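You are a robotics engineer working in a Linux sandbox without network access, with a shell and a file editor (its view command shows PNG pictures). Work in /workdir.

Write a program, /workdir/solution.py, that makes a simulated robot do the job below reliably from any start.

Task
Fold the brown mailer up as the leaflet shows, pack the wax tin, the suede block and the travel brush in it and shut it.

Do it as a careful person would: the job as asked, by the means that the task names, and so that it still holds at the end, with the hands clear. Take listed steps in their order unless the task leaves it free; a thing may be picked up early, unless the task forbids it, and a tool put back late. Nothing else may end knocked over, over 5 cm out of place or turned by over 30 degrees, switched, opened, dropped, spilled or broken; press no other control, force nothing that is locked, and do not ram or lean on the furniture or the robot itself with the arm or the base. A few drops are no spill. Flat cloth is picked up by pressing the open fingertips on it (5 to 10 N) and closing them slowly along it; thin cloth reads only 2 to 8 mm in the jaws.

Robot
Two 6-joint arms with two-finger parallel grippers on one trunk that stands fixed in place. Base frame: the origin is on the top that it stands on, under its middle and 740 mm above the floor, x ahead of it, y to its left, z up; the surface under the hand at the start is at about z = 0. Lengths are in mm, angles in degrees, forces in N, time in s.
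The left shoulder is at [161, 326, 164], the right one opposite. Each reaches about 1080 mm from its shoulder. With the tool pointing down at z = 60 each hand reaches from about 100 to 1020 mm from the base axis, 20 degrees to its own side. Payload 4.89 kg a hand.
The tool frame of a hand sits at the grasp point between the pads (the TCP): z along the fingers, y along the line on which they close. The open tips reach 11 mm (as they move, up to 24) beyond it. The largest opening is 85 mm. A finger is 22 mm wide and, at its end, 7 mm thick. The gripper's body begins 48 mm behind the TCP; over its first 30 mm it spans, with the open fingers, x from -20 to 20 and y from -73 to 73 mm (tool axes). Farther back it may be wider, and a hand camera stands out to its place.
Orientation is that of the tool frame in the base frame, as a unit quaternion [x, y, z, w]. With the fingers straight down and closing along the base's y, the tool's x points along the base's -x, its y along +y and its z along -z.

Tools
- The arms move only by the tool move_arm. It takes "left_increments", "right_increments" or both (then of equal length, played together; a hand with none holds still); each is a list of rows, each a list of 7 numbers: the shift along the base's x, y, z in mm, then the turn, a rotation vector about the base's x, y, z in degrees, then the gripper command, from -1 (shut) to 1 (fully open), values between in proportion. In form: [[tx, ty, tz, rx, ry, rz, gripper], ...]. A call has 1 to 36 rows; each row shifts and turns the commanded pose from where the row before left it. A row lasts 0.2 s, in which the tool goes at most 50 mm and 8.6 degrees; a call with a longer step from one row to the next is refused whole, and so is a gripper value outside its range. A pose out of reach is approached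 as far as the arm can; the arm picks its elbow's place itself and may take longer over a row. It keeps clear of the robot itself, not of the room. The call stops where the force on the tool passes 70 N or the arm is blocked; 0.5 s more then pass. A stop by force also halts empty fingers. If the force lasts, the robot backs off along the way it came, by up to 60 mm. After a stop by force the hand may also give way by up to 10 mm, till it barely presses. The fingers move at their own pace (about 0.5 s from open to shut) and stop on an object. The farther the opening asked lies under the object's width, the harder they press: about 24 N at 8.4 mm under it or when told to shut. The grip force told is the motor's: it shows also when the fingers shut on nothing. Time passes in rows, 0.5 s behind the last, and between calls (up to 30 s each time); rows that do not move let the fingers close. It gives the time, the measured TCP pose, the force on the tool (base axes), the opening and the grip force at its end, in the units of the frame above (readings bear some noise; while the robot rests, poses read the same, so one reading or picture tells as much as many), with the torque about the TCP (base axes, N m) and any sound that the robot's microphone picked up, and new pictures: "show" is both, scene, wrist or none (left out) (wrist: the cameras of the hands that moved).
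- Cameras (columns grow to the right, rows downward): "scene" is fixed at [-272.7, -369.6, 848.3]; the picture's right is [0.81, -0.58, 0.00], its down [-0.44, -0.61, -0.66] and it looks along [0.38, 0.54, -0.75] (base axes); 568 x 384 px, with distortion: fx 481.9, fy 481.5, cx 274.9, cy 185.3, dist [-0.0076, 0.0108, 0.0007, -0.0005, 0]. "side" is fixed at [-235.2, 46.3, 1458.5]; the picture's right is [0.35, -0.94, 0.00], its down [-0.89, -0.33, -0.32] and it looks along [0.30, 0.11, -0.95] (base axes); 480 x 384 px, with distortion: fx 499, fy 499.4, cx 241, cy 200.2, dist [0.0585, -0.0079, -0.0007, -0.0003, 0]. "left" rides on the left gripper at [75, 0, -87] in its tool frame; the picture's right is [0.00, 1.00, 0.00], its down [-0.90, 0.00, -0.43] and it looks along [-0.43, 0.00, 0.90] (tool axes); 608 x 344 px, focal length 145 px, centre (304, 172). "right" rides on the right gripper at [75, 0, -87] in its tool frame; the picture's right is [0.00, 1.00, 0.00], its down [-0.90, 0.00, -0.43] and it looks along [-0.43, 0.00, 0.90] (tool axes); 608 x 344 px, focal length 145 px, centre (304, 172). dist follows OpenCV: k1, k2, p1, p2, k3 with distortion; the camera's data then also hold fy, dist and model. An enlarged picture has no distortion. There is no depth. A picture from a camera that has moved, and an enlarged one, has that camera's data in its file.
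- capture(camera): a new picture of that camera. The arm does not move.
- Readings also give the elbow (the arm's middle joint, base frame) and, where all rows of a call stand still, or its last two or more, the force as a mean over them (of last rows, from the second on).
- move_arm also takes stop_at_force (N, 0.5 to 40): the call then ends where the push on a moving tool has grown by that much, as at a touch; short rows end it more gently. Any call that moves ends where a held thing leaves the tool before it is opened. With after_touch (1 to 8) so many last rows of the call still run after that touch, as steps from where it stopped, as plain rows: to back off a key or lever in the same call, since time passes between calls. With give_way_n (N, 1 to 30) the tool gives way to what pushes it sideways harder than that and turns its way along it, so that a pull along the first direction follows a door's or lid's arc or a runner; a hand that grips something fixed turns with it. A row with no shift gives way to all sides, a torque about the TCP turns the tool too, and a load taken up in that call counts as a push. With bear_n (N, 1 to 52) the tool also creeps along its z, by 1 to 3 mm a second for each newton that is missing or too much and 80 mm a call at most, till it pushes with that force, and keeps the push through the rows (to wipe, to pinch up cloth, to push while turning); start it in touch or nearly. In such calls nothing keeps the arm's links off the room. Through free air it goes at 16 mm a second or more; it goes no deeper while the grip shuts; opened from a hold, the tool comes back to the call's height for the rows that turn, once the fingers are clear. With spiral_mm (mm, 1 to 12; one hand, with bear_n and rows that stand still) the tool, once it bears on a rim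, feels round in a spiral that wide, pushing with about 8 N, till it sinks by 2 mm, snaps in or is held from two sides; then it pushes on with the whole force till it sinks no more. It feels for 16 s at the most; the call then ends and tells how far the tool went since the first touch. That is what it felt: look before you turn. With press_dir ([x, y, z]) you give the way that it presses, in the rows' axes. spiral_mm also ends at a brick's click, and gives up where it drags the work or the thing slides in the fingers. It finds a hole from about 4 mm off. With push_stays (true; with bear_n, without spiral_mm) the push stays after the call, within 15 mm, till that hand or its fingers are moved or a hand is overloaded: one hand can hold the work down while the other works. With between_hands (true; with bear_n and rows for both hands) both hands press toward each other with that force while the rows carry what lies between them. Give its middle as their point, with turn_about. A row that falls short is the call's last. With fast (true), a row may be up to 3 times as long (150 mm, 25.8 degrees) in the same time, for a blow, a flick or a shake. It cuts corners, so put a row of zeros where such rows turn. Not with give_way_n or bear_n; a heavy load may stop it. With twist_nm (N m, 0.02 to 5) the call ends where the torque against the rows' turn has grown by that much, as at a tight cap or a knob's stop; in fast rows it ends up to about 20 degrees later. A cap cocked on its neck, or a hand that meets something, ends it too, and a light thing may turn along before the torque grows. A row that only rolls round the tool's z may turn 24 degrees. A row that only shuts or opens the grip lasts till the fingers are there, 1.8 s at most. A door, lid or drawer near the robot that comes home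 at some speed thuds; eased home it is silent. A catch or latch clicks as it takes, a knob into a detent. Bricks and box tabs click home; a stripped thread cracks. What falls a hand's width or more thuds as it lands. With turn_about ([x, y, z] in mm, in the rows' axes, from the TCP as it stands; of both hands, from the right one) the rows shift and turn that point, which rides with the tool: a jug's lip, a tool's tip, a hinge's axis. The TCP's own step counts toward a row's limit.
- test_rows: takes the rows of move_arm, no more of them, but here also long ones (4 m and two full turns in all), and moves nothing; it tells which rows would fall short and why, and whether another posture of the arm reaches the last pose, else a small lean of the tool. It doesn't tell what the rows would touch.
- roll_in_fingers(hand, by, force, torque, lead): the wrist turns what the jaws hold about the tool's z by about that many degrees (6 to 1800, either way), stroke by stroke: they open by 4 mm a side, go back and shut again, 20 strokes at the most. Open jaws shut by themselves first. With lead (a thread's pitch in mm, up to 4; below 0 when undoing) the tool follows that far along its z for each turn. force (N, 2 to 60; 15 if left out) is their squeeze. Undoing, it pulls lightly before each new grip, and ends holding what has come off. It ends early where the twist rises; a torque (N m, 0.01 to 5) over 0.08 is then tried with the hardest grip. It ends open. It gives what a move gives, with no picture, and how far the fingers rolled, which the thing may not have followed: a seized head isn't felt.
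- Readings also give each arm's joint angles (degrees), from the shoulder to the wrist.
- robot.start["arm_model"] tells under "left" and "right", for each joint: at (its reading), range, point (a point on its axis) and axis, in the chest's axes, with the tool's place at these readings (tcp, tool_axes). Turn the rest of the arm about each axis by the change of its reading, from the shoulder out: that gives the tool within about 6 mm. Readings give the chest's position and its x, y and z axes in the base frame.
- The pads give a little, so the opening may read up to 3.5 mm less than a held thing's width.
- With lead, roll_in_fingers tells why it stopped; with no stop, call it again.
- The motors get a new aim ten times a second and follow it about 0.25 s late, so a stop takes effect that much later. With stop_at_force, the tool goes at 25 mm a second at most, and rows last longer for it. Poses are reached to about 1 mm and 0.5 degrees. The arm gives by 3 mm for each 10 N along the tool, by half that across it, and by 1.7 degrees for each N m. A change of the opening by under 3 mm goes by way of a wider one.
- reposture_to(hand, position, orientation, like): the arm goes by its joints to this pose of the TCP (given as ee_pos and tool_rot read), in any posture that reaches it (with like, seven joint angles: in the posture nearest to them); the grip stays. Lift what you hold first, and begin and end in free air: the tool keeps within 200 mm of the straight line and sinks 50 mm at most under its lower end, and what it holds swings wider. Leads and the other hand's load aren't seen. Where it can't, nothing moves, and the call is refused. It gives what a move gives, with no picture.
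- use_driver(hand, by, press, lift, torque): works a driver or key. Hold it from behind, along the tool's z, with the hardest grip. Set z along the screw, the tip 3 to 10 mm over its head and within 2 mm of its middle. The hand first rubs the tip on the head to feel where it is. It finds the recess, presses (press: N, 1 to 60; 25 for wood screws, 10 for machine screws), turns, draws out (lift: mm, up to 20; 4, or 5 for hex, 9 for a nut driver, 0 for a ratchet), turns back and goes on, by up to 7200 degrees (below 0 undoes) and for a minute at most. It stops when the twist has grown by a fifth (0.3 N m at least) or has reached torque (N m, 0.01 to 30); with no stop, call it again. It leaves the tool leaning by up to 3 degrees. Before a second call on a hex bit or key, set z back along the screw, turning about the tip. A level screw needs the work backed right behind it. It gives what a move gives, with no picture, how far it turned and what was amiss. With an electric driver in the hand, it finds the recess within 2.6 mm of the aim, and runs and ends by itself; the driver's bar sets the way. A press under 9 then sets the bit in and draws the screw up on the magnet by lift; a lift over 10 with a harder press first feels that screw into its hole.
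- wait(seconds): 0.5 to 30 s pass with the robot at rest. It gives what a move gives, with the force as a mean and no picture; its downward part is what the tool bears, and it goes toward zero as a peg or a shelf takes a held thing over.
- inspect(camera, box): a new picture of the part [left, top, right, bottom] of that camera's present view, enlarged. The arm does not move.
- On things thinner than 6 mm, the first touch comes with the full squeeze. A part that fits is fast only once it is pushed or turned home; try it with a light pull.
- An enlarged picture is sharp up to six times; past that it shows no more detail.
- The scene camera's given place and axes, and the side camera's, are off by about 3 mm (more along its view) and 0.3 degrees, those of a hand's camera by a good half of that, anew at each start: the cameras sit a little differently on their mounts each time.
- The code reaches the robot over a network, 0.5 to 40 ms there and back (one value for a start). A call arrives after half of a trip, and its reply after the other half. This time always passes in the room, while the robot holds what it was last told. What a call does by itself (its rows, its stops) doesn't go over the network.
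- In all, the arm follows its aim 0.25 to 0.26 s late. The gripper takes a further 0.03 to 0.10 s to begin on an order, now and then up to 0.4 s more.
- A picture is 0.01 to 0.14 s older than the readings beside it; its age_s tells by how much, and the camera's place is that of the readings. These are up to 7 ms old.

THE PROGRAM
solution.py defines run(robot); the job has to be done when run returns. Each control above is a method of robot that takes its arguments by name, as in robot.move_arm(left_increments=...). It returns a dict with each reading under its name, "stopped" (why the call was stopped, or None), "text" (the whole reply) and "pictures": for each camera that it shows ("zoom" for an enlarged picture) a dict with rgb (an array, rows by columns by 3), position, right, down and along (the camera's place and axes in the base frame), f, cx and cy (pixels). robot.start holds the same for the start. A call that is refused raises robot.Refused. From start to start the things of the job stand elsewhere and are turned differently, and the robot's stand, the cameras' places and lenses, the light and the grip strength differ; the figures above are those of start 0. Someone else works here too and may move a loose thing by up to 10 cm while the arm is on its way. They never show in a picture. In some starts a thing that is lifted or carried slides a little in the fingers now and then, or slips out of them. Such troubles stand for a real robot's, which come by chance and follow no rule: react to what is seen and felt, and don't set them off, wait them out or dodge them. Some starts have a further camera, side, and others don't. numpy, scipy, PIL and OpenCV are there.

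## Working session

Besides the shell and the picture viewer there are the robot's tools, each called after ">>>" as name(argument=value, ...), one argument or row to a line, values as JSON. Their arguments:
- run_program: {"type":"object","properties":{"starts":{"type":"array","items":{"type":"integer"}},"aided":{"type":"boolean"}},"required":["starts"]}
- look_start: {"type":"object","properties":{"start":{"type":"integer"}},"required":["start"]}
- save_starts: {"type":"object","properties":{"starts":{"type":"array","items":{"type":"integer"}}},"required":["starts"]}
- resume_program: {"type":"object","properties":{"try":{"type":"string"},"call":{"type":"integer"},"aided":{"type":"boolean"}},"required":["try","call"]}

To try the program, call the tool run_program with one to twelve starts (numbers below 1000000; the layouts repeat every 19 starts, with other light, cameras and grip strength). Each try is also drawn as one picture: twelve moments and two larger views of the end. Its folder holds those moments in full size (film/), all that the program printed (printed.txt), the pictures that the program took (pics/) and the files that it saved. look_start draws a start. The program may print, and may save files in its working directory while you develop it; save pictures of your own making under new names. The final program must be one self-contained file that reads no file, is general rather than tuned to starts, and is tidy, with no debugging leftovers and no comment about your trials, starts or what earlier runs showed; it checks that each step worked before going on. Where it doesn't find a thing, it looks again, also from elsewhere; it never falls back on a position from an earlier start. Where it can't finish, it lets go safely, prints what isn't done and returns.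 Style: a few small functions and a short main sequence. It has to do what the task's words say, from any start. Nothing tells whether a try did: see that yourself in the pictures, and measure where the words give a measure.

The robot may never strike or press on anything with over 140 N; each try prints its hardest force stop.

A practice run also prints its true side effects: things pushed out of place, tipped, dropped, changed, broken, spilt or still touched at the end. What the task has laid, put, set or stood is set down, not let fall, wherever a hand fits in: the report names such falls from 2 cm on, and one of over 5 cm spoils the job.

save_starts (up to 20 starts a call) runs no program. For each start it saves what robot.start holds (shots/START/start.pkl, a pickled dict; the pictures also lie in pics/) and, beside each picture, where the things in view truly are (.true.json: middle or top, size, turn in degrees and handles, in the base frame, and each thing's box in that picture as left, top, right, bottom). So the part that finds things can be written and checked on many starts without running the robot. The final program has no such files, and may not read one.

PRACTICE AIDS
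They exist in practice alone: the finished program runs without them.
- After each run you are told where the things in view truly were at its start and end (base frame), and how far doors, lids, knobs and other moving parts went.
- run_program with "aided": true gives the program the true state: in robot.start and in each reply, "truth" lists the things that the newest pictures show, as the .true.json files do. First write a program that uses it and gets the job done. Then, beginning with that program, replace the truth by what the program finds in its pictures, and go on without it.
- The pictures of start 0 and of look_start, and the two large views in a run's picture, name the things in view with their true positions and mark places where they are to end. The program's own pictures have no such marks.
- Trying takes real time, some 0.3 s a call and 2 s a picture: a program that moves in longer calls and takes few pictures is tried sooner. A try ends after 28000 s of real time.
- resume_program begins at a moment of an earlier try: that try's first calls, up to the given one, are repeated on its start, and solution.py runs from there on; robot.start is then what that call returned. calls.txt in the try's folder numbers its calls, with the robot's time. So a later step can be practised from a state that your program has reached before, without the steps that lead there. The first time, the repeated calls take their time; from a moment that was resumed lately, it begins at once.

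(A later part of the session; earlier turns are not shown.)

```bash
cd /workdir && cat src/b_spot.py src/d_pack.py
```

```text
def oblong(length, width, middle=0.0):
    return np.array(both_halves((length / 2, -width / 2), (length / 2, width / 2))) + (middle, 0)


def disc(radius):
    return np.array([radius * unit(a) for a in range(0, 360, 15)])


# A mark on an item: its colour map, its outlines on the top, how far it runs down the sides,
# the contrast that other things reach too, and by how much the mark usually exceeds that.
Mark = namedtuple("Mark", "colour outlines depth stray usual")
# An item, with its place in the box, whether it lies across the box there, and the lean of the hand that packs it.
Item = namedtuple("Item", "size outline marks place across lean")
BLOCK_ENDS = [oblong(13, 27, x) for x in (-22.5, 22.5)]
ITEMS = {
    "wax tin": Item((52, 52, 17), disc(26), [Mark("red", [disc(26)], 8, 0, 0.25), Mark("light", [disc(20)], 0, 0, 0.6)], (19, -12), False, 0),
    "suede block": Item((58, 27, 16), oblong(58, 27), [Mark("blue", [oblong(32, 27)], 16, 0, 0.4), Mark("light", BLOCK_ENDS, 0, 0, 0.3)], (16, 30.5), False, -10),
    "travel brush": Item((80, 28, 22), oblong(80, 28), [Mark("orange", [oblong(80, 28)], 14, 0.18, 0.45)], (-32, 3.5), True, 0),
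}


class Area:
    """A rectangle of the table, cut into square cells."""

    def __init__(self, low, high, cell):
        self.cell = cell
        self.xy = np.dstack(np.meshgrid(np.arange(low[0], high[0], cell), np.arange(low[1], high[1], cell)))

    def seen(self, picture, colour, z):
        """One of a picture's colour maps as it would look from straight above, for things at that height."""
        return sample(picture[colour], pixels(picture, in_view(picture, np.insert(self.xy, 2, z, axis=2))))

    def distance(self, point):
        return np.linalg.norm(self.xy - point[:2], axis=2)

    def clearance(self, mask):
        """Each cell's distance to the nearest marked one."""
        return np.minimum(cv2.distanceTransform(np.uint8(mask == 0), cv2.DIST_L2, 5), 1000) * self.cell

    def marked(self, outlines):
        mask = np.zeros(self.xy.shape[:2], np.uint8)
        for outline in outlines:
            cv2.fillPoly(mask, [np.int32(8 * (outline[:, :2] - self.xy[0, 0]) / self.cell)], 1, shift=3)
        return mask


def placed(outline, x, y, yaw):
    return outline[:, :2] @ [unit(yaw), unit(yaw + 90)] + (x, y)


def stencil(outlines, cell, beside=(), spared=()):
    """A filter for the contrast of outlines with their surroundings. What is beside them counts as part, unless it is spared."""
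    half = cell * np.ceil((np.abs(np.vstack([*outlines, *beside, *spared])).max() + 12) / cell)
    square = Area((-half, -half), (half + cell / 2,) * 2, cell)
    inside = square.marked(outlines) | square.marked(beside) & ~square.marked(spared)
    around = (square.clearance(inside) <= 5 + cell) & (inside == 0)
    return np.float32(inside / inside.sum() - around / around.sum())


def best_match(area, yaws, score):
    """The highest of score(yaw) over the area, and its x, y and yaw."""
    peaks = [(cv2.minMaxLoc(score(yaw)), yaw) for yaw in yaws]
    (_, value, _, (column, row)), yaw = max(peaks, key=lambda peak: peak[0][1])
    return value, vec(*area.xy[row, column], yaw)


def spot_blank(pictures):
    area, outlines = Area((-250, -600), (650, 600), 5), folded(flat(0, 0, 0), CORNERS)
    card = sum(area.seen(p, "card", CARD) for p in pictures) / len(pictures)
    return best_match(area, range(0, 360, 4), lambda yaw: cv2.filter2D(card, -1, stencil([placed(o, 0, 0, yaw) for o in outlines], area.cell)))


def spot_item(item, pictures, area, allowed, yaws, near=None):
    """How clearly the pictures show that item in an area, and where. Told a place near it, it also reckons with its sides."""
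    top, eye = item.size[2], pictures[0]["position"]

    def contrast(seen, yaw, outlines, depth):
        outlines = [placed(o, 0, 0, yaw) for o in outlines]
        sides = [] if near is None else [o + (eye[:2] - near[:2] - o) * d / (eye[2] - top + d) for o in outlines for d in np.linspace(0, depth, 6)]
        return cv2.filter2D(seen, -1, stencil(outlines, area.cell, sides, [placed(item.outline, 0, 0, yaw)]))

    def score(yaw):
        marks = [(contrast(seen, yaw, outlines, depth) - stray) / usual for seen, (_, outlines, depth, stray, usual) in zip(maps, item.marks)]
        return np.maximum(marks, 0).prod(axis=0) ** (1 / len(marks)) * allowed

    maps = [sum(area.seen(p, mark.colour, top) for p in pictures) / len(pictures) for mark in item.marks]
    return best_match(area, [0] if item.size[0] == item.size[1] else yaws, score)


Grasp = namedtuple("Grasp", "hand way width lean")


def grasp_way(item, pose, width, lean):
    """The hand as it holds an item on the table, its jaws closing along the pose's yaw. Leaning, it grips as deep as it can."""
    height = 1.5 + FINGER * abs(unit(lean)[1]) if lean else item.size[2] - 12
    return Way(vec(*pose[:2], height), spin(z=pose[2]) * down(-90, 0, lean), width - 10)


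def grasps(item, pose, lean, crosswise):
    hand, round_one = (1 if pose[1] < 0 else -1), item.size[0] == item.size[1]
    return [Grasp(hand, grasp_way(item, pose + (0, 0, twist), item.size[across], lean), item.size[across], lean)
            for across in crosswise for twist in range(90 * across, 360, 30 if round_one else 180)]


def opened(way, opening):
    """The same pose of the hand with its jaws opened, which draws the fingertips back."""
    return along(way, tip_reach(opening) - tip_reach(way.opening), opening=opening)


def grasp_room(grasp, obstacles):
    jaws, fingers = grasp.way.turn.apply([[0, grasp.width / 2 + 16, 0], [0, 0, 40]])
    tips = balls(*((grasp.way.tip + side * jaws, grasp.way.tip + side * jaws - fingers, 8) for side in (-1, 1)))
    return min(gap(tips, obstacles) + 15, *(room(grasp.hand, above(grasp.way, z), obstacles) for z in (0, 70)))


def holds(arms, grasp):
    return abs(arms.read(grasp.hand, "opening") - grasp.width + 1.5) < 5


def pick(arms, eyes, name, grasp):
    """Looks at an item from just above, and lifts it if the grasp still suits it. Tells whether it is in the jaws."""
    hand, expected, obstacles = grasp.hand, eyes.items[name], eyes.obstacles(name)
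    stand_by(arms, -hand)
    arms.go(hand, *route(arms, hand, arms.from_base(above(opened(grasp.way, 85), 50)), 190))
    if not eyes.relocate(name, eyes.picture(hand), expected):
        return False
    shift, turn = eyes.items[name][:2] - expected[:2], wrap(eyes.items[name][2] - expected[2], 180)
    way = grasp.way._replace(tip=grasp.way.tip + (*shift, 0), turn=spin(z=turn) * grasp.way.turn)
    if np.linalg.norm(shift) > 18 or abs(turn) > 18 or grasp_room(grasp._replace(way=way), obstacles) < min(8, grasp_room(grasp, obstacles) - 4):
        return False
    way, wide = arms.from_base(way), grasp.width + (8 if in_box(eyes, name) else 26)
    arms.go(hand, above(opened(way, wide), 28))
    arms.trust_reading(hand)
    arms.go(hand, opened(way, wide)._replace(pace=10), *pause(0.4), Way(None, opening=way.opening), *pause(0.6), above(way, 50, pace=20))
    return holds(arms, grasp)


def lower(arms, hand, goal):
    """Lowers a held item until it touches. If it lands high up, on a wall, it is tried nearer to the mailer's middle."""
    for nudge in (0, 8, 16):
        way = goal._replace(tip=goal.tip - vec(*nudge * unit(bearing(goal.tip)), 0))
        arms.trust_reading(hand)
        arms.go(hand, above(way, 78))
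        arms.go(hand, above(way, -7, pace=4.5), stop_at_force=4)
        if arms.at(hand).tip[2] < way.tip[2] + 28:
            return way
        arms.go(hand, above(way, 80))
    raise Failed("something is in the way")


def set_down(arms, eyes, name, grasp, goal):
    """Carries the held item low over a place, sets it down there and sees where it lies."""
    hand, free = grasp.hand, grasp.width + 7
    arms.go(hand, *route(arms, hand, above(goal, 80), 80, eyes.obstacles(name)))
    if not holds(arms, grasp):
        eyes.search(name)
        return
    goal = lower(arms, hand, goal)
    arms.go(hand, Way(None, opening=free), *pause(0.4), above(opened(goal, free), 75, pace=25))
    pictures = [eyes.picture(h) for h in (hand, -hand)]
    eyes.follow(pictures=pictures)
    eyes.relocate(name, pictures[0], arms.to_base(goal).tip)


def transfer(arms, eyes, name, grasp, place):
    """Tries once to bring an item to a place. Where the arm gets stuck, later plans keep away."""
    try:
        if pick(arms, eyes, name, grasp):
            set_down(arms, eyes, name, grasp, arms.from_base(place))
    except Failed:
        eyes.shunned.append((*along(arms.to_base(arms.at(grasp.hand)), -200).tip, 0))
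        let_go(arms)


def handle(arms, eyes, name, plan):
    """Moves an item for as long as plan(eyes, name) gives a grasp and a place for it."""
    for _ in range(10):
        move = plan(eyes, name)
        if move is None:
            eyes.shunned.clear()
            return
        transfer(arms, eyes, name, *move)
    raise GivenUp(f"the {name} could not be moved")


def best_grasp(item, pose, lean, crosswise, obstacles):
    """The room at the roomiest grasp with that lean, and that grasp."""
    return max(((min(grasp_room(g, obstacles), 45), g) for g in grasps(item, pose, lean, crosswise)), key=lambda pair: pair[0])


def free_spots(eyes, name, hand, taken):
    """Places for an item on that hand's side and outside the taken part of the table, the handiest first."""
    table = eyes.table
    free = (table.clearance(taken) > ITEMS[name].size[0] / 2 + 8) & (table.clearance(~table.bare) > 42) & eyes.apart(name, table, 100)
    spots = [xy for xy in table.xy[::4, ::4][free[::4, ::4]] if 100 < xy[0] < 480 and hand * xy[1] < 0]
    return sorted(spots, key=lambda xy: np.linalg.norm(xy - (300, -230 * hand)) + 2 * max(0, 305 - np.linalg.norm(xy - pan_axis(hand))))[:40]


def setting_aside(eyes, name, taken):
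    """A grasp of an item and a free place for it; if possible one from which it can go straight into the box."""
    def room_of(move):
        grasp, way = move
        space, yaw = grasp_room(grasp._replace(way=way), obstacles), bearing(way.turn.apply([0, 1, 0])) + 90 * (grasp.width != item.size[0])
        return space if space < 12 else min(space, max(12, best_grasp(item, vec(*way.tip[:2], yaw), item.lean, [item.across], obstacles)[0]))

    item, obstacles = ITEMS[name], eyes.obstacles(name)
    # An item that is taken a little askew turns into line as the jaws close.
    picks = [best_grasp(item, eyes.items[name] + (0, 0, askew), lean, {item.across, True}, obstacles)
             for askew in (0, -15, 15) for lean in (0, -20, 20, -32, 32, -42, 42, -50, 50)]
    picks = [grasp for space, grasp in picks if space >= min(20, max(pair[0] for pair in picks))]
    moves = [(grasp, grasp_way(item, (*xy, twist), grasp.width, grasp.lean))
             for xy in free_spots(eyes, name, picks[0].hand, taken) for grasp in picks[:3] for twist in range(0, 360, 45)]
    if not moves:
        raise GivenUp(f"there is no free place for the {name}")
    return roomiest(moves, room_of, 20)


def footprint(table, shapes, margin):
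    """The part of the table that the mailer covers in these shapes, with room for the hands round it."""
    hulls = [cv2.convexHull(np.float32(np.vstack(folded(shape, CORNERS))[:, :2]))[:, 0] for shape in shapes]
    return table.clearance(table.marked(hulls)) <= margin


def clear_away(arms, eyes, taken):
    """Sets aside the items that lie on a part of the table."""
    def plan(eyes, name):
        if (taken & (eyes.table.distance(eyes.items[name]) < ITEMS[name].size[0] / 2 - 5)).any():
            return setting_aside(eyes, name, taken)

    for name in ITEMS:
        handle(arms, eyes, name, plan)


def in_box(eyes, name):
    return (np.abs(spin(z=-eyes.pose()[2]).apply(eyes.items[name] - eyes.pose())[:2]) < (86, 52)).all()


def clear_of_flaps(eyes, name):
    """Whether an item in the box leaves room along the walls for the tuck flap and the wings."""
    x, y = placed(placed(ITEMS[name].outline, *eyes.items[name]) - eyes.pose()[:2], 0, 0, -eyes.pose()[2]).T
    return y.min() > -43 and np.abs(x).max() < 75


def place_in_box(eyes, item):
    xy = placed(np.array([item.place]), *eyes.pose())[0]
    return above(grasp_way(item, (*xy, eyes.pose()[2]), item.size[item.across], item.lean), CARD)


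def packing(eyes, name):
    """The next move toward the box: straight in, or first to a place where the hand can take the item upright."""
    if in_box(eyes, name):
        return None
    item = ITEMS[name]
    space, grasp = best_grasp(item, eyes.items[name], item.lean, [item.across], eyes.obstacles(name))
    return (grasp, place_in_box(eyes, item)) if space >= 10 else setting_aside(eyes, name, footprint(eyes.table, [eyes.shape], 30))


def repacking(eyes, name):
    """The move that takes an item up inside the box and puts it right."""
    item, place = ITEMS[name], place_in_box(eyes, ITEMS[name])
    grasp = min(grasps(item, eyes.items[name], item.lean, [item.across]), key=lambda g: (g.way.turn * place.turn.inv()).magnitude())
    return grasp._replace(way=above(grasp.way, CARD)), place


def pack(arms, eyes):
    rise(arms, 130, *HANDS)
    for name in ITEMS:
        handle(arms, eyes, name, packing)
        for _ in range(2):
            if not clear_of_flaps(eyes, name):
                transfer(arms, eyes, name, *repacking(eyes, name))
                handle(arms, eyes, name, packing)
    look_out(arms)
    eyes.follow({k: eyes.shape[k] for k in ("back", "lid")})
```

```bash
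cd /workdir && cat src/b_see.py src/b_track.py
```

```text
def both_halves(*outline):
    return [*outline, *((-x, y) for x, y in outline[::-1])]


def blank_panels():
    """Each panel's parent, a point and the direction of its crease, and its outline on the flat blank."""
    ear = [(83.5, 51.5), (125, 51.5), (128.5, 55), (128.5, 93), (103, 107.5), (83.5, 109)]
    wing = [(77.5, 112.5), (90, 116), (100, 121), (110, 128), (120, 138), (131.5, 152), (131.5, 181.5), (77.5, 200)]
    corner = [vec(52, 239.5) + 22 * unit(a) for a in range(0, 91, 15)]
    notch = [vec(0, -110) + 10.5 * unit(a) for a in (0, 30, 60)]
    panels = {"floor": (None, (0, 0), (1, 0), both_halves((85.8, -48.7), (85.8, 48.7))),
              "front": ("floor", (0, -48.7), (-1, 0), both_halves((83.5, -48.7), (83.5, -110), *notch, (0, -99.5))),
              "back": ("floor", (0, 48.7), (1, 0), both_halves((83.5, 48.7), (83.5, 110.4))),
              "lid": ("back", (0, 110.4), (1, 0), both_halves((77.5, 110.4), (77.5, 205.3))),
              "tuck": ("lid", (0, 205.3), (1, 0), both_halves((74, 205.3), *corner))}
    for hand, side in HANDS.items():
        for name, parent, outline in (("front ear", "front", np.multiply(ear, (1, -1))), ("back ear", "back", ear), ("wing", "lid", wing),
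                                      ("wall", "floor", [(85.8, -49), (147.8, -49), (147.8, 49), (85.8, 49)]),
                                      ("rim", f"{side} wall", [(147.8, -47), (152.3, -47), (152.3, 47), (147.8, 47)]),
                                      ("inner", f"{side} rim", [(152.3, -46.5), (213.3, -43.3), (213.3, 43.3), (152.3, 46.5)])):
            panels[f"{side} {name}"] = (parent, (hand * outline[0][0], 0), (0, -hand), np.multiply(outline, (hand, 1)))
    return panels


PANELS = blank_panels()
CREASES = list(PANELS)[1:]


def edge_pairs(outline):
    """Points every few millimetres round an outline, each followed by one a little farther on."""
    points = []
    for a, b in zip(np.array(outline), np.roll(outline, -1, 0)):
        count = int(np.linalg.norm(b - a) / 6)
        points += [a + (b - a) * (k + 0.5 + step) / count for k in range(count) for step in (0, 0.1)]
    return points


CORNERS = [np.array([(*p, 0, 1) for p in panel[3]]) for panel in PANELS.values()]
EDGES = [np.array([(*p, 0, 1) for p in edge_pairs(panel[3])]) for panel in PANELS.values()]


def folded(shape, points):
    """Each panel's points in the base frame, for a shape that gives x, y, yaw and the creases' angles."""
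    frames = {}
    for name, (parent, point, axis, _) in PANELS.items():
        frame = np.eye(4)
        if parent:
            frame[:3, :3] = cv2.Rodrigues(np.radians(shape[name]) * vec(*axis, 0))[0]
            frame[:3, 3] = vec(*point, 0) - frame[:3, :2] @ point
        else:
            frame[:3, :3], frame[:3, 3] = cv2.Rodrigues(np.radians([0, 0, shape["yaw"]]))[0], (shape["x"], shape["y"], CARD / 2)
        frames[name] = frames.get(parent, np.eye(4)) @ frame
    return [p @ frame[:3].T for p, frame in zip(points, frames.values())]


def flat(x, y, yaw):
    return {"x": x, "y": y, "yaw": yaw, **dict.fromkeys(CREASES, 0.0)}


def camera_axes(picture):
    return np.array([picture["right"], picture["down"], picture["along"]])


def in_view(picture, points):
    return (points - picture["position"]) @ camera_axes(picture).T


def pixels(picture, seen):
    return seen[..., :2] / np.maximum(seen[..., 2:], 1) * picture["f"] + (picture["cx"] - 0.5, picture["cy"] - 0.5)


def sample(image, where):
    return cv2.remap(image, where.astype(np.float32), None, cv2.INTER_LINEAR, borderValue=0)


def ramp(values, low, high):
    return np.clip((values - low) / (high - low), 0, 1).astype(np.float32)


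# Edges of the open gripper in its own camera's view, in the tool frame: two ends, and a step toward the background.
GRIPPER_EDGES = (((-10.4, 42.6, 5), (-10.4, 42.6, -25), (0, -0.9, 0)), ((11.6, 43.6, 8.1), (11.6, 48, 8.1), (0, 0, 0.9)),
                 ((12.6, 8, -49.4), (12.6, 12, -49.4), (0, 0, 0.45)))


def mount_error(picture, place, turn):
    """How far a hand's camera sits off its given place, along its own axes, from where it sees the dark gripper."""
    errors = np.mgrid[-4:4:25j, -4:4:25j, -7:7:43j].reshape(3, -1).T
    green, contrast = cv2.GaussianBlur(picture["rgb"][..., 1].astype(np.float32), (0, 0), 0.8), 0
    for side in (-1, 1):
        points = np.vstack([(np.linspace(a, b, 5) + np.multiply(step, side)) * (1, y, 1) for a, b, step in GRIPPER_EDGES for y in (-1, 1)])
        contrast += side * sample(green, pixels(picture, in_view(picture, place + turn.apply(points)) - errors[:, None])).sum(axis=1)
    return errors[np.argmax(contrast - (errors ** 2).sum(axis=1))]


def tinted(picture):
    """Adds colour maps to a picture. They rest on ratios of the channels, which shade hardly changes."""
    r, g, b = 100 * np.log(cv2.GaussianBlur(picture["rgb"].astype(np.float32), (0, 0), 0.8) + 8).transpose(2, 0, 1)
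    warm, yellow = r - g, g - b
    brown = np.clip((yellow + 0.5 * warm - 24) / 12, -1, 1)
    card = brown * np.where(brown > 0, ramp(yellow, 14, 24), np.maximum(ramp(-warm, 2, 8) * ramp(g, 350, 390), ramp(g, 460, 485)))
    green = -warm * ramp(yellow + 0.4 * warm, -2, 4) * ramp(g, 385, 400)
    table = ramp(green / np.median(np.append(green[green > 6], 20)), 0.3, 0.5)
    return {**picture, "card": card, "table": table, "thing": 1 - table, "red": ramp(warm - yellow, 8, 35),
            "blue": ramp(-yellow, 15, 40), "orange": ramp(warm + yellow + (r - 480) / 5, 35, 95), "light": r / 100}


def silhouette(picture, outlines):
    mask = np.zeros(picture["rgb"].shape[:2], np.uint8)
    for outline in outlines:
        seen, kept = in_view(picture, outline), []
        for a, b in zip(seen, np.roll(seen, -1, 0)):
            kept += [a] * int(a[2] > 8) + [a + (b - a) * (8 - a[2]) / (b[2] - a[2] + 1e-9)] * int((a[2] > 8) != (b[2] > 8))
        if kept:
            cv2.fillPoly(mask, [np.int32(8 * pixels(picture, np.array(kept)))], 1, shift=3)
    return mask


def agreement(shape, pictures):
    """Card pixels under a shape speak for it. Others speak more strongly against it, as other things are brown too."""
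    outlines = folded(shape, CORNERS)
    covered = np.concatenate([p["card"][silhouette(p, outlines) > 0] for p in pictures])
    return float(np.minimum(covered, 3 * covered).sum())


def edge_errors(picture, shape, points, reach):
    """How many mm the card's outline lies off the model's, at the points where that shows; and how each change moves them."""
    seen, mask = in_view(picture, points), silhouette(picture, folded(shape, CORNERS))
    place, scale = pixels(picture, seen[:, ::2]), seen[0, ::2, 2] / picture["f"]
    normal = (pixels(picture, seen[0, 1::2]) - place[0]) @ [[0, 1], [-1, 0]]
    normal /= np.linalg.norm(normal, axis=1, keepdims=True) + 1e-9
    inside = sample(mask, place[0, :, None] + normal[:, None] * vec(-2.5, 2.5)[:, None]).astype(int) @ (1, -1)
    normal *= inside[:, None]
    steps = np.arange(-reach - 4, reach + 5)
    profile = sample(picture["card"], place[0, :, None] + normal[:, None] * steps[:, None])
    smooth = cv2.blur(profile, (3, 1))
    clear = np.minimum(smooth[:, 1:-7], -smooth[:, 7:-1])
    best = np.argmax(clear - 0.3 * (steps[4:-4] / reach) ** 2, axis=1)
    window = np.take_along_axis(profile, best[:, None] + np.arange(9), axis=1)
    offset = best - reach - 4.5 + ramp(window, -0.3, 0.3).sum(axis=1)
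    good = (clear.max(axis=1) > 0.4) & (seen[0, ::2, 2] > 25)
    moves = np.einsum("pni,ni->np", place[1:] - place[0], normal)
    return (offset * scale - CARD / 2)[good], (moves * scale[:, None])[good]


def fitted(guess, doubts, pictures):
    """The shape near the guess whose outline best meets the pictures; doubts tells what may be off, and how far."""
    shape, spread = dict(guess), vec(*doubts.values())
    for reach, near in ((30, 12), (20, 8), (14, 5), (10, 3), (8, 2), (6, 1.5), (6, 1.5)):
        points = np.array([np.vstack(folded(s, EDGES)) for s in (shape, *({**shape, k: shape[k] + 0.1} for k in doubts))])
        errors, moves = map(np.concatenate, zip(*(edge_errors(p, shape, points, reach) for p in pictures)))
        moves, strayed, step = 10 * moves, vec(*(shape[k] - guess[k] for k in doubts)), np.zeros(len(doubts))
        for _ in range(4):
            weighted = moves.T / (1 + ((errors - moves @ step) / near) ** 2) ** 2 / (2 * near) ** 2
            step = np.linalg.solve(weighted @ moves + np.diag(spread ** -2), weighted @ errors - strayed / spread ** 2)
        shape.update({k: shape[k] + change for k, change in zip(doubts, step)})
    return shape, errors


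def bent_onto(shape, before, angles, pictures):
    """Bends creases that were to get these angles till the shape covers the card best; the angles have the benefit of the doubt."""
    def score(shape):
        sunk = -np.vstack(folded(shape, CORNERS))[:, 2].min()
        overbent = sum(max(0, shape[k] - max(0, before[k], angles[k]) - 8) for k in angles)
        return agreement(shape, pictures) - 3 * sum(abs(shape[k] - angles[k]) for k in angles) - 100 * (max(0, sunk - 5) + overbent)

    def bent(shape, crease, by, undone):
        return {**shape, crease: shape[crease] + by, **{k: shape[k] - by * undone for k in angles if PANELS[k][0] == crease}}

    shape = max(({**shape, **{k: before[k] + part * (angles[k] - before[k]) for k in angles}} for part in np.linspace(1, 0, 5)), key=score)
    for k, angle in angles.items():
        shape = max(({**shape, k: value} for value in {shape[k], *np.linspace(before[k], angle, 5), 0, angle / 3, -angle / 2}), key=score)
    for step in (16, 8, 8, 4):
        for k in angles:
            carries = any(PANELS[other][0] == k for other in angles)
            shape = max([shape, *(bent(shape, k, by, undone) for by in (-step, step) for undone in {0, carries})], key=score)
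    return shape


def shifted_onto(shape, pictures):
    """Slides and turns a shape till it covers the card in the pictures best."""
    for step in (40, 40, 25, 25, 15, 15, 8, 8, 4):
        for key, size in (("x", step), ("y", step), ("yaw", step / 4)):
            shape = max(({**shape, key: shape[key] + way * size} for way in (0, -1, 1)), key=lambda s: agreement(s, pictures))
    return shape


class Table(Area):
    """A map of the table top: how far it reaches, where it is bare, and what stands on it."""

    def __init__(self, pictures, shape):
        super().__init__((-200, -800), (760, 800), 5)
        seen = np.max([self.seen(p, "table", 0) for p in pictures], axis=0) > 0.5
        seen = (self.clearance(self.clearance(~seen) > 15) <= 15) | self.marked(folded(shape, CORNERS))
        columns, rows = (np.flatnonzero(counts > 0.3 * counts.max()) for counts in (seen.sum(axis=0), seen.sum(axis=1)))
        self.top = np.zeros(seen.shape, bool)
        self.top[rows[0]:rows[-1], columns[0]:columns[-1]] = True
        self.edge = self.xy[0, columns[-1], 0]
        self.bare = self.top & (self.clearance(self.clearance(seen) > 35) > 55)
        covered = self.top & (seen == 0) & (self.xy[..., 0] > 280)
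        _, patches, sizes, _ = cv2.connectedComponentsWithStats(np.uint8(covered))
        self.tall = self.clearance(self.clearance(covered & (sizes[patches, 4] > 1000)) > 50) > 50
        rim = self.xy[self.tall & (self.clearance(~self.tall) < 40)][::60]
        self.standing = [(*xy, z, 15) for xy in rim for z in (20, 75, 130, 185, 240)]


# Places from which the hands look over the table: ahead, aside, up, and the wrist's lean.
VIEWS = (((270, 150, 300, 25), (360, 330, 310, 35)), ((340, 110, 330, 38), (400, 430, 330, 15)), ((320, 160, 215, 0),))
SWAYING = {"front": 2, "back": 3, "lid": 4, "tuck": 4, **{f"{side} {part}": 4 for side in HANDS.values() for part in ("front ear", "back ear", "wing")}}


class Eyes:
    """Keeps track of the table, the mailer and the items with the cameras on the hands."""

    def __init__(self, arms):
        self.arms, self.items, self.shunned = arms, {}, []
        self.mount = {h: mount_error(arms.reading["pictures"][name], *arms.measured(h)) for h, name in HANDS.items()}
        self.shape = self.table = None

    def picture(self, hand):
        picture = self.arms.robot.capture(camera=HANDS[hand])["pictures"][HANDS[hand]]
        return tinted({**picture, "position": picture["position"] + self.mount[hand] @ camera_axes(picture)})

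    def overview(self, views):
        pictures, arms = [], self.arms
        for x, y, z, lean in views:
            arms.move({h: route(arms, h, arms.from_base(Way(vec(x, -h * y, z), down(180, lean), 0)), 330) for h in HANDS})
            pictures += [self.picture(h) for h in HANDS]
        return pictures

    def survey(self):
        """Finds the flat blank, maps the table and finds the items."""
        pictures = []
        for views in VIEWS:
            pictures += self.overview(views)
            score, pose = spot_blank(pictures)
            if score > 0.6:
                self.shape = flat(*pose)
                self.follow(pictures=pictures)
                self.table = Table(pictures, self.shape)
                self.arms.standing = self.table.standing
                for name in ITEMS:
                    self.search(name, pictures)
                return
        raise GivenUp("the mailer is not to be seen")

    def pose(self):
        return vec(self.shape["x"], self.shape["y"], wrap(self.shape["yaw"]))

    def follow(self, angles=(), pictures=None):
        """Measures the mailer afresh, after a step that was to bring creases to these angles; the hands' frame goes with it."""
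        pictures, angles = pictures or [self.picture(h) for h in HANDS], dict(angles)
        doubts = {"x": 6, "y": 6, "yaw": 3, **{k: v for k, v in SWAYING.items() if abs(self.shape[k]) > 5}, **dict.fromkeys(angles, 6)}
        shape = bent_onto(self.shape, self.shape, angles, pictures)
        moved = shifted_onto(shape, pictures)
        if agreement(moved, pictures) > 1.1 * agreement(shape, pictures):
            shape = shifted_onto(bent_onto(moved, self.shape, angles, pictures), pictures)
        shape, errors = fitted(shape, doubts, pictures)
        if (np.abs(errors) < 2.5).sum() > max(20, len(errors) / 2):
            self.shape.update({k: shape[k] for k in ("x", "y", "yaw", *angles)})
        self.arms.set_frame(*self.pose())
        return self.shape

    def apart(self, name, area, distance=24):
        """The cells of an area that lie so far from the other items."""
        return np.all([area.distance(pose) > distance for other, pose in self.items.items() if other != name], axis=0)

    def search(self, name, pictures=None):
        """Looks for an item all over the table, from other places too if need be."""
        allowed = self.table.top & ~self.table.tall & self.apart(name, self.table)
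        for views in VIEWS * 2:
            score, pose = spot_item(ITEMS[name], pictures or self.overview(views), self.table, allowed, range(0, 180, 10))
            if score > 0.15:
                self.items[name] = pose
                return
            pictures = None
        raise GivenUp(f"the {name} is not to be seen")

    def close_look(self, name, picture, near, reach):
        """The exact pose of an item that lies within that reach of a place, or None."""
        wide = Area(near[:2] - reach - 60, near[:2] + reach + 60, 2.5)
        likely = self.apart(name, wide) * (wide.distance(near) < reach) * (1 - wide.distance(near) / 400)
        pose = spot_item(ITEMS[name], [picture], wide, likely, range(0, 180, 10), near)[1]
        narrow = Area(pose[:2] - 70, pose[:2] + 70, 1)
        score, pose = spot_item(ITEMS[name], [picture], narrow, narrow.distance(pose) < 14, pose[2] + np.arange(-12, 13, 1.5), pose)
        return pose if score > 0.4 else None

    def relocate(self, name, picture, near):
        """Notes where an item lies now. Tells whether the picture showed it close by; else it is sought all over the table."""
        pose = self.close_look(name, picture, near, 130)
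        if pose is None:
            self.search(name)
        else:
            self.items[name] = pose
        return pose is not None

    def obstacles(self, name=None):
        """Balls for what stands on the table, places where an arm got stuck, the mailer's raised panels and the other items."""
        found = [*self.table.standing, *self.shunned, *((*p, 3) for p in np.vstack(folded(self.shape, EDGES))[::4] if p[2] > 8)]
        for other, pose in self.items.items():
            length, width, _ = ITEMS[other].size
            if other != name:
                found += [(*(pose[:2] + part * (length - width) * unit(pose[2])), 10, width / 2) for part in (-0.5, 0, 0.5)]
        return np.array(found)
```

```bash
cd /workdir && cat src/c_fold.py
```

```text
HINGE_X, HINGE_Y, WALL, LID, RIM_X = 83.3, 48.7, 61.7, 94.9, 83.5
FINGER = 11.0
TIP_CORNERS = [(x, y, 0) for x in (-FINGER, FINGER) for y in (-7, 7)]

# A flap that is lifted off the table: its crease's name, a point on that crease, the way to its edge and how far that is.
Flap = namedtuple("Flap", "crease hinge out length")
TUCK_FLAP = Flap("tuck", vec(30, HINGE_Y + WALL + LID), vec(0, 1), 56.2)
FRONT_FLAP = Flap("front", vec(-30, -HINGE_Y), vec(0, -1), 61.3)


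def outward(hand):
    return 90 - 90 * hand


def lookout(hand):
    """From here that hand's camera sees the whole mailer."""
    return Way(vec(160 * hand, 80, 215), down(-90), 0)


def look_out(arms):
    for hand in sorted(HANDS, key=lambda h: arms.at(h).tip[2]):
        arms.go(hand, *route(arms, hand, lookout(hand), 215))


def lowest(turn):
    """How far a corner of the shut fingertips lies under their middle."""
    return -min(turn.apply(TIP_CORNERS)[:, 2])


def bearing_on(point, turn):
    """The waypoint at which the shut fingertips touch that point with their lowest corner or edge."""
    corners = turn.apply(TIP_CORNERS)
    return Way(point - corners[corners[:, 2] < 0.3 - lowest(turn)].mean(axis=0), turn, 0)


def press(arms, hand, xy, turn, newtons=32.0):
    """Pins the card under the shut fingertips."""
    level = CARD + lowest(turn)
    arms.go(hand, Way(vec(*xy, level + 4), turn, 0))
    arms.trust_reading(hand)
    arms.go(hand, Way(vec(*xy, level - 1), turn, pace=2.5), Way(vec(*xy, level - newtons / 3), pace=5))
    bear(arms, hand, newtons)


def bear(arms, hand, newtons):
    """Brings a pressing hand to that force."""
    for _ in range(3):
        missing = newtons - arms.force(hand)[2]
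        if abs(missing) < 5:
            return
        arms.go(hand, above(arms.at(hand), -missing / 3, pace=4))


def swing(flap, radius, angles, back, up, pace):
    """Fingertip waypoints round a crease that lies on the table."""
    return [Way(vec(*(flap.hinge + flap.out * (radius * unit(a)[0] + back)), up + radius * unit(a)[1]), pace=pace) for a in angles]


def beside(flap, height, turn=None, pace=45):
    return Way(vec(*(flap.hinge + flap.out * (flap.length + FINGER + 5)), height), turn, 0, pace)


def catch_edge(arms, hand, flap, turn, deeper):
    """Pushes the fingers' side against a flat flap's edge, and swings it up."""
    level, hold, out = lowest(turn), arms.force(-hand)[2], vec(*flap.out, 0)
    # Friction digs the tips in when they slide away from the shoulder, and lifts them the other way.
    away, across = vec(*arms.stretch_way(hand), 0), vec(out[1], -out[0], 0)
    low = level - 1.2 - 2 * out @ away - deeper
    start = beside(flap, low).tip + across * np.sign(across @ away) * np.clip(4 - 12 * out @ away, 0, 10)
    arms.go(hand, Way(vec(*start[:2], level + 4), turn, pace=25))
    arms.trust_reading(hand)
    arms.go(hand, Way(start, turn, pace=2))
    arms.go(hand, Way(beside(flap, low).tip - (9 + deeper) * out, pace=3))
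    edge = (arms.felt(hand).tip[:2] - flap.hinge) @ flap.out - flap.length
    bear(arms, -hand, hold)
    arms.go(hand, *swing(flap, flap.length - 4, (0, 3, 7, 12), edge, low + 0.6, 4), *pause(0.4),
            *swing(flap, flap.length - 3.5, range(18, 61, 7), edge, level - 0.8, 8))


def lift_flap(arms, eyes, hand, flap, turn):
    """While the other hand pins the card, creases a flap until its edge stays off the table."""
    depths = [0, 0.6, 0, 1.2, 1.8]
    arms.go(hand, beside(flap, 0.75 * flap.length, turn))
    while eyes.follow({flap.crease: max(24, eyes.shape[flap.crease])})[flap.crease] < 12:
        if not depths:
            raise Failed(f"the {flap.crease} flap would not lift")
        catch_edge(arms, hand, flap, turn, depths.pop(0))
        arms.go(hand, beside(flap, 0.75 * flap.length, turn))
    arms.trust_reading(hand)


def get_under(flap):
    """Waypoints that take the fingertips under a creased flap and begin to raise it."""
    return [beside(flap, 3, pace=25), *swing(flap, flap.length, range(18, 44, 5), FINGER - 2.5, 3 - flap.length * unit(18)[1], 8)]


def pinch(flap, angle, **rest):
    """The grip on a flap that stands at that angle."""
    tip = vec(*(flap.hinge + flap.out * 28 * unit(angle)[0]), CARD / 2 + 28 * unit(angle)[1])
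    return Way(tip, spin(z=bearing(flap.out) - 90) * down(0, 0, 90 - angle), **rest)


def on_flap(flap, out, z, turn=None, pace=45):
    return Way(vec(*(flap.hinge + out * flap.out), z), turn, pace=pace)


def plan_grab(arms, flap, obstacles):
    """The right hand's turn for lifting a flap, and a pose for the left one that pins the card behind it."""
    turns = [down(bearing(flap.out), -lean * flap.out[1]) for lean in (0, 6, 12)]
    turn = roomiest(turns, lambda turn: min(room(1, arms.to_base(way), obstacles) for way in (beside(flap, 3, turn), on_flap(flap, 6, 25, turn))), 10)
    ways = (standing_by(arms, 1), beside(flap, 60, turn), on_flap(flap, 6, 25, turn), pinch(flap, 58))
    right = [part for way in ways for part in arm_shape(1, arms.to_base(way))[:3]]
    leans = sorted(((x, y) for x in range(-24, 25, 12) for y in range(-24, 25, 12)), key=np.linalg.norm)
    pins = (bearing_on(on_flap(flap, -behind, CARD).tip + (aside, 0, 0), down(camera, *lean))
            for aside in (-10, 25, -35, 55) for lean in leans for behind in (66, 78) for camera in range(0, 360, 45))
    obstacles = np.vstack([obstacles, *right])
    return turn, roomiest(pins, lambda way: min(room(-1, arms.to_base(above(way, z)), obstacles) for z in (0, 50)), 16)


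def check_pinch(arms):
    if not 1 < arms.read(1, "opening") < 4:
        raise Failed("the flap is not in the jaws")


def close_on(arms, grip):
    arms.trust_reading(1)
    arms.go(1, grip._replace(pace=15), Way(None, opening=0), *pause(0.4))
    check_pinch(arms)


def grab_flap(arms, eyes, flap):
    """The left hand pins the blank while the right one bends a flap up and pinches it."""
    planned, (turn, pin), grip = eyes.pose(), plan_grab(arms, flap, eyes.obstacles()), pinch(flap, 58, opening=34)
    stand_by(arms, 1)
    arms.go(-1, *route(arms, -1, above(pin, 45), 70))
    arms.go(1, *route(arms, 1, beside(flap, 60, turn), 90))
    eyes.follow()
    if np.abs(wrap(eyes.pose() - planned)).max() > 15:
        raise Failed("the blank has been moved")
    press(arms, -1, pin.tip[:2], pin.turn)
    lift_flap(arms, eyes, 1, flap, turn)
    arms.go(1, *get_under(flap), on_flap(flap, 6, 25, pace=10), *pause(0.4), on_flap(flap, 57, 35, pace=25), on_flap(flap, 65, 70), along(grip, -42))
    close_on(arms, grip)
    eyes.shape[flap.crease] = 58
    arms.go(-1, above(pin, 40))
    stand_by(arms, -1)


def chain(wall, lid, hand_angle, slack):
    """The pinch on the tuck flap that gives the back wall and the lid's crease these angles."""
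    y, z = vec(HINGE_Y, 0) + WALL * unit(wall) + (LID + slack) * unit(wall + lid)
    return above(pinch(TUCK_FLAP._replace(hinge=vec(TUCK_FLAP.hinge[0], y)), hand_angle, pace=22), z)


def chain_angles(shape):
    return shape["back"], shape["lid"], np.clip(shape["back"] + shape["lid"] + shape["tuck"], 58, 110), 0


def grab_raised_tuck(arms, eyes):
    """Pinches the tuck flap where a creased back wall holds it up."""
    stand_by(arms, -1)
    arms.go(1, *route(arms, 1, along(chain(*chain_angles(eyes.shape)), -55, opening=70), 260))
    eyes.follow({k: eyes.shape[k] for k in ("back", "lid", "tuck")})
    close_on(arms, chain(*chain_angles(eyes.shape))._replace(opening=70))


def pull_taut(arms, angles, slipped):
    """Draws back the hand until the straight chain pulls lightly on it. Tells how far out on the tuck flap the pinch has slipped."""
    for _ in range(6):
        if -arms.force(1)[1:] @ unit(angles[0]) > 2:
            break
        slipped += 2
        arms.go(1, along(chain(*angles), -slipped))
    return slipped


def fold_back_wall(arms, eyes):
    """Leads the pinched tuck flap so that the back wall is creased well past square and the lid stays leaning back."""
    legs = (([(25, 0, 65, 4), (60, 0, 85, 5), (107, 0, 120, 5.5)], 3), ([(60, 0, 80, 3), (12, 0, 51, 2)], 0.4),
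            ([(30, -30, 51, 0), (55, -50, 58, 0), (110, -70, 75, 0), (153, -80, 90, 0)], 7), ([(90, -40, 90, 0)], 0.4))
    fetch_blank(arms, eyes)
    turn, last, slipped = down(-90, -17, -15), chain_angles(eyes.shape), 0
    arms.go(-1, *route(arms, -1, Way(vec(0, -24, 50), turn, 0), 200))
    eyes.follow()
    press(arms, -1, (0, -24), turn, 38)
    for leg, seconds in legs:
        check_pinch(arms)
        arms.go(1, *(along(chain(*angles), -slipped) for a, b in zip([last, *leg], leg) for angles in np.linspace(a, b, 5)[1:]), *pause(seconds))
        last = leg[-1]
        if last[1] == 0:
            slipped = pull_taut(arms, last, slipped)
    arms.go(1, Way(None, opening=40), along(arms.at(1), -45, opening=40), Way(vec(120, 0, 190), opening=0))
    arms.go(-1, Way(vec(0, -24, 20)))


def fold_front_wall(arms, eyes):
    flap, pushed = (FRONT_FLAP._replace(hinge=vec(x, -HINGE_Y)) for x in (54, 66))
    arms.go(-1, Way(vec(-30, 20, min(85, arms.at(-1).tip[2]))))
    press(arms, -1, (-30, 28), down(-90, -18, -3), 38)
    arms.go(1, Way(vec(120, 0, 190), None, 0), Way(vec(60, -110, 90), down(-90)))
    lift_flap(arms, eyes, 1, flap, down(-90))
    arms.go(1, *get_under(flap), *swing(pushed, 45, range(45, 136, 15), FINGER, CARD, 12))
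    arms.trust_reading(1)
    arms.go(1, *swing(pushed, 45, (143, 151), FINGER, CARD, 12), *pause(7), *swing(pushed, 45, (120, 90, 70), 16, 5, 25), Way(vec(66, -95, 90)))
    arms.go(-1, Way(vec(-45, 15, 85)))


def hold_floor(arms, hand):
    """Pins the floor on that hand's side, from above the walls, unless it does so already."""
    if arms.force(hand)[2] < 15 or np.linalg.norm(arms.at(hand).tip[:2] - (42 * hand, 0)) > 12:
        turn = down(outward(hand), 14 * hand)
        rise(arms, 85, *HANDS)
        arms.go(hand, Way(vec(60 * hand, 0, 85), turn, 0))
        press(arms, hand, (42 * hand, 0), turn, 25)


def sweep_ear(arms, hand, end):
    """Sweeps a front (-1) or back (1) ear nearly flat onto its wall, so that it springs back to square."""
    def way(out, into, z, lean_out, lean_y, swivel=0, pace=14):
        turn = down(-90 + hand * swivel, hand * lean_out, lean_y)
        return Way(vec(hand * (HINGE_X + out), end * (HINGE_Y - into), z), turn, 0, pace)

    if end > 0:
        start = [way(66, 10, 85, 6, 0, 90, 45), way(66, -34, 14, 14, 8, 90, 30), way(33, -33, 12, 32, 10, 90, 25)]
        sweep = [way(30, 14, 12, 26, 10, 90), way(16, 29, 33, 16, 0, 45)]
    else:
        start = [way(66, -10, 85, 0, -6, 0, 45), way(64, -41, 12, 0, -6, 0, 30), way(32, -40, 10, 0, -10, 0, 25)]
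        sweep = [way(29, 11, 10, 9, -11, 20), way(15, 29, 33, 12, 4)]
    sweep += [way(-8, 32, 33, 10, 2 - 8 * end), way(-19, 26, 27, 5, -16 * end)]
    hold_floor(arms, -hand)
    arms.go(hand, *start)
    arms.trust_reading(hand)
    arms.go(hand, *sweep, way(-26, 21, 12, 4, -16 * end, 0, 8), way(-27, 16, 12, 4, -16 * end, 0, 4), *pause(2.4),
            *sweep[:1:-1], way(16, 30, 33, 12, 4), way(30, 36, 85, 8, 0, 0, 45))


def fold_ear(arms, eyes, hand, end):
    """An ear that jams is not creased but pushes the tray along; then it is swept again."""
    wall, leaning = ("front", 78) if end < 0 else ("back", 69)
    for _ in range(3):
        before = eyes.pose()
        sweep_ear(arms, hand, end)
        eyes.shape[f"{HANDS[hand]} {wall} ear"] = 90
        eyes.follow({wall: leaning})
        if np.abs(wrap(eyes.pose() - before)).max() < 13:
            return
        recentre(arms, eyes)


def fold_ears(arms, eyes, hand):
    """Folds in the ears on that hand's side, and then pins the floor there, from where its camera sees them."""
    for end, wall in ((-1, "front"), (1, "back")):
        if eyes.shape[f"{HANDS[hand]} {wall} ear"] < 70:
            fold_ear(arms, eyes, hand, end)
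    hold_floor(arms, hand)


def right_walls(arms, eyes):
    """Nudges both long walls upright again, or their ears would stand too high for the side walls."""
    front = lambda y, z, pace=45: Way(vec(58, y, z), down(-90), 0, pace)
    back = lambda y, z, pace=45: Way(vec(30, y, z), down(0, 8, 8), 0, pace)
    hold_floor(arms, -1)
    arms.go(1, front(-20, 85), front(-88, 85), front(-88, 42), front(-58, 42, 10), *pause(1), front(-80, 42), front(-80, 90))
    arms.go(1, Way(vec(110, -30, 140)), Way(vec(120, 100, 200), down(0, 8, 8)), back(215, 200), back(215, 105), back(165, 112, 20),
            back(105, 145, 15), *pause(2.4), back(190, 125, 25), back(195, 215), Way(vec(130, 120, 215)), lookout(1))


def side_angles(hand):
    return {f"{HANDS[hand]} {part}": angle for part, angle in (("wall", 90), ("rim", 85), ("inner", 94))}


def lift_side(arms, eyes, hand):
    """Creases the inner wall up off the table, while the other hand pins the outer one."""
    turn, over = down(outward(hand), 0, 12), down(outward(-hand), -14 * hand, -4)
    rise(arms, 85, *HANDS)
    arms.move({hand: [Way(vec(230 * hand, 22, 85), turn, 0)], -hand: [*pause(0.6), Way(vec(122 * hand, -8, 85), over, 0)]})
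    press(arms, -hand, (122 * hand, -8), over)
    lift_flap(arms, eyes, hand, Flap(f"{HANDS[hand]} inner", vec(150 * hand, 22), vec(hand, 0), 63.3), turn)


def push_till_click(arms, hand, way, depths):
    for depth in depths:
        arms.go(hand, above(way, -depth, pace=3))
        if arms.heard("click") or arms.force(hand)[2] > 54:
            break
    return arms.heard("click")


def roll_side(arms, hand):
    """Raises a side wall, rolls its inner wall over and down, and presses it with the palm. Tells whether the tabs clicked."""
    def fork(x, z, lean, opening, y, tilt=12, pace=15):
        middle = vec(x, z) + opening / 2 * unit(-lean)
        return Way(vec(hand * middle[0], y, middle[1]), down(-90, hand * lean, tilt), opening, pace)

    path = ((212, 8, 12, 0, 28), (175, 38, 18, 0, 20), (135, 66, 26, 0, 10), (100, 84, 34, 50, 0, 14), (72, 84, 40, 50, 0, 14),
            (50, 76, 40, 50, 0, 14), (46, 63, 25, 46, 0), (53, 38, 10, 35, 10, 0), (60, 30, 2, 30, 22, -22), (81, 24, 0, 4.5, 29, -39))
    arms.go(hand, fork(232, 85, 12, 0, 28, pace=45))
    hold_floor(arms, -hand)
    arms.go(hand, fork(232, 45, 12, 0, 28, pace=45), fork(228, 6, 12, 0, 28, pace=25))
    arms.go(hand, *(fork(*p) for p in path))
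    astride = fork(81, 11, 0, 4.5, 29, -39, 5)
    arms.go(hand, astride)
    clicked = arms.heard("click") or push_till_click(arms, hand, astride, (5, 8, 10.5, 13, 15.5, 18))
    arms.go(hand, fork(81, 16, 0, 4.5, 29, -39), fork(74, 19, 0, 20, 29, -39), *pause(0.8), fork(74, 27, 0, 20, 29, -36),
            fork(74, 85, 0, 20, 0, 0, 45), Way(vec(130 * hand, 0, 130)))
    return clicked


def press_tabs(arms, hand):
    """Presses on the inner wall's top edge with the shut fingertips."""
    rise(arms, 85, -hand)
    arms.go(-hand, Way(vec(-150 * hand, 0, 130)))
    for y in (0, -20, 20):
        touch = Way(vec(hand * (RIM_X - 3), y, WALL + 2), down(-90, -10 * hand), 0)
        arms.go(hand, above(touch, 25), above(touch, 6, pace=10))
        clicked = push_till_click(arms, hand, touch, np.arange(3, 22, 3))
        arms.go(hand, above(touch, 25, pace=10))
        if clicked:
            return
    raise Failed("a side wall's tabs did not click home")


def fold_side(arms, eyes, hand):
    wall, _, inner = side_angles(hand)
    if eyes.shape[wall] < 15 and eyes.shape[inner] < 15:
        lift_side(arms, eyes, hand)
    if not roll_side(arms, hand) and eyes.follow(side_angles(hand))[wall] > 80:
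        press_tabs(arms, hand)
```

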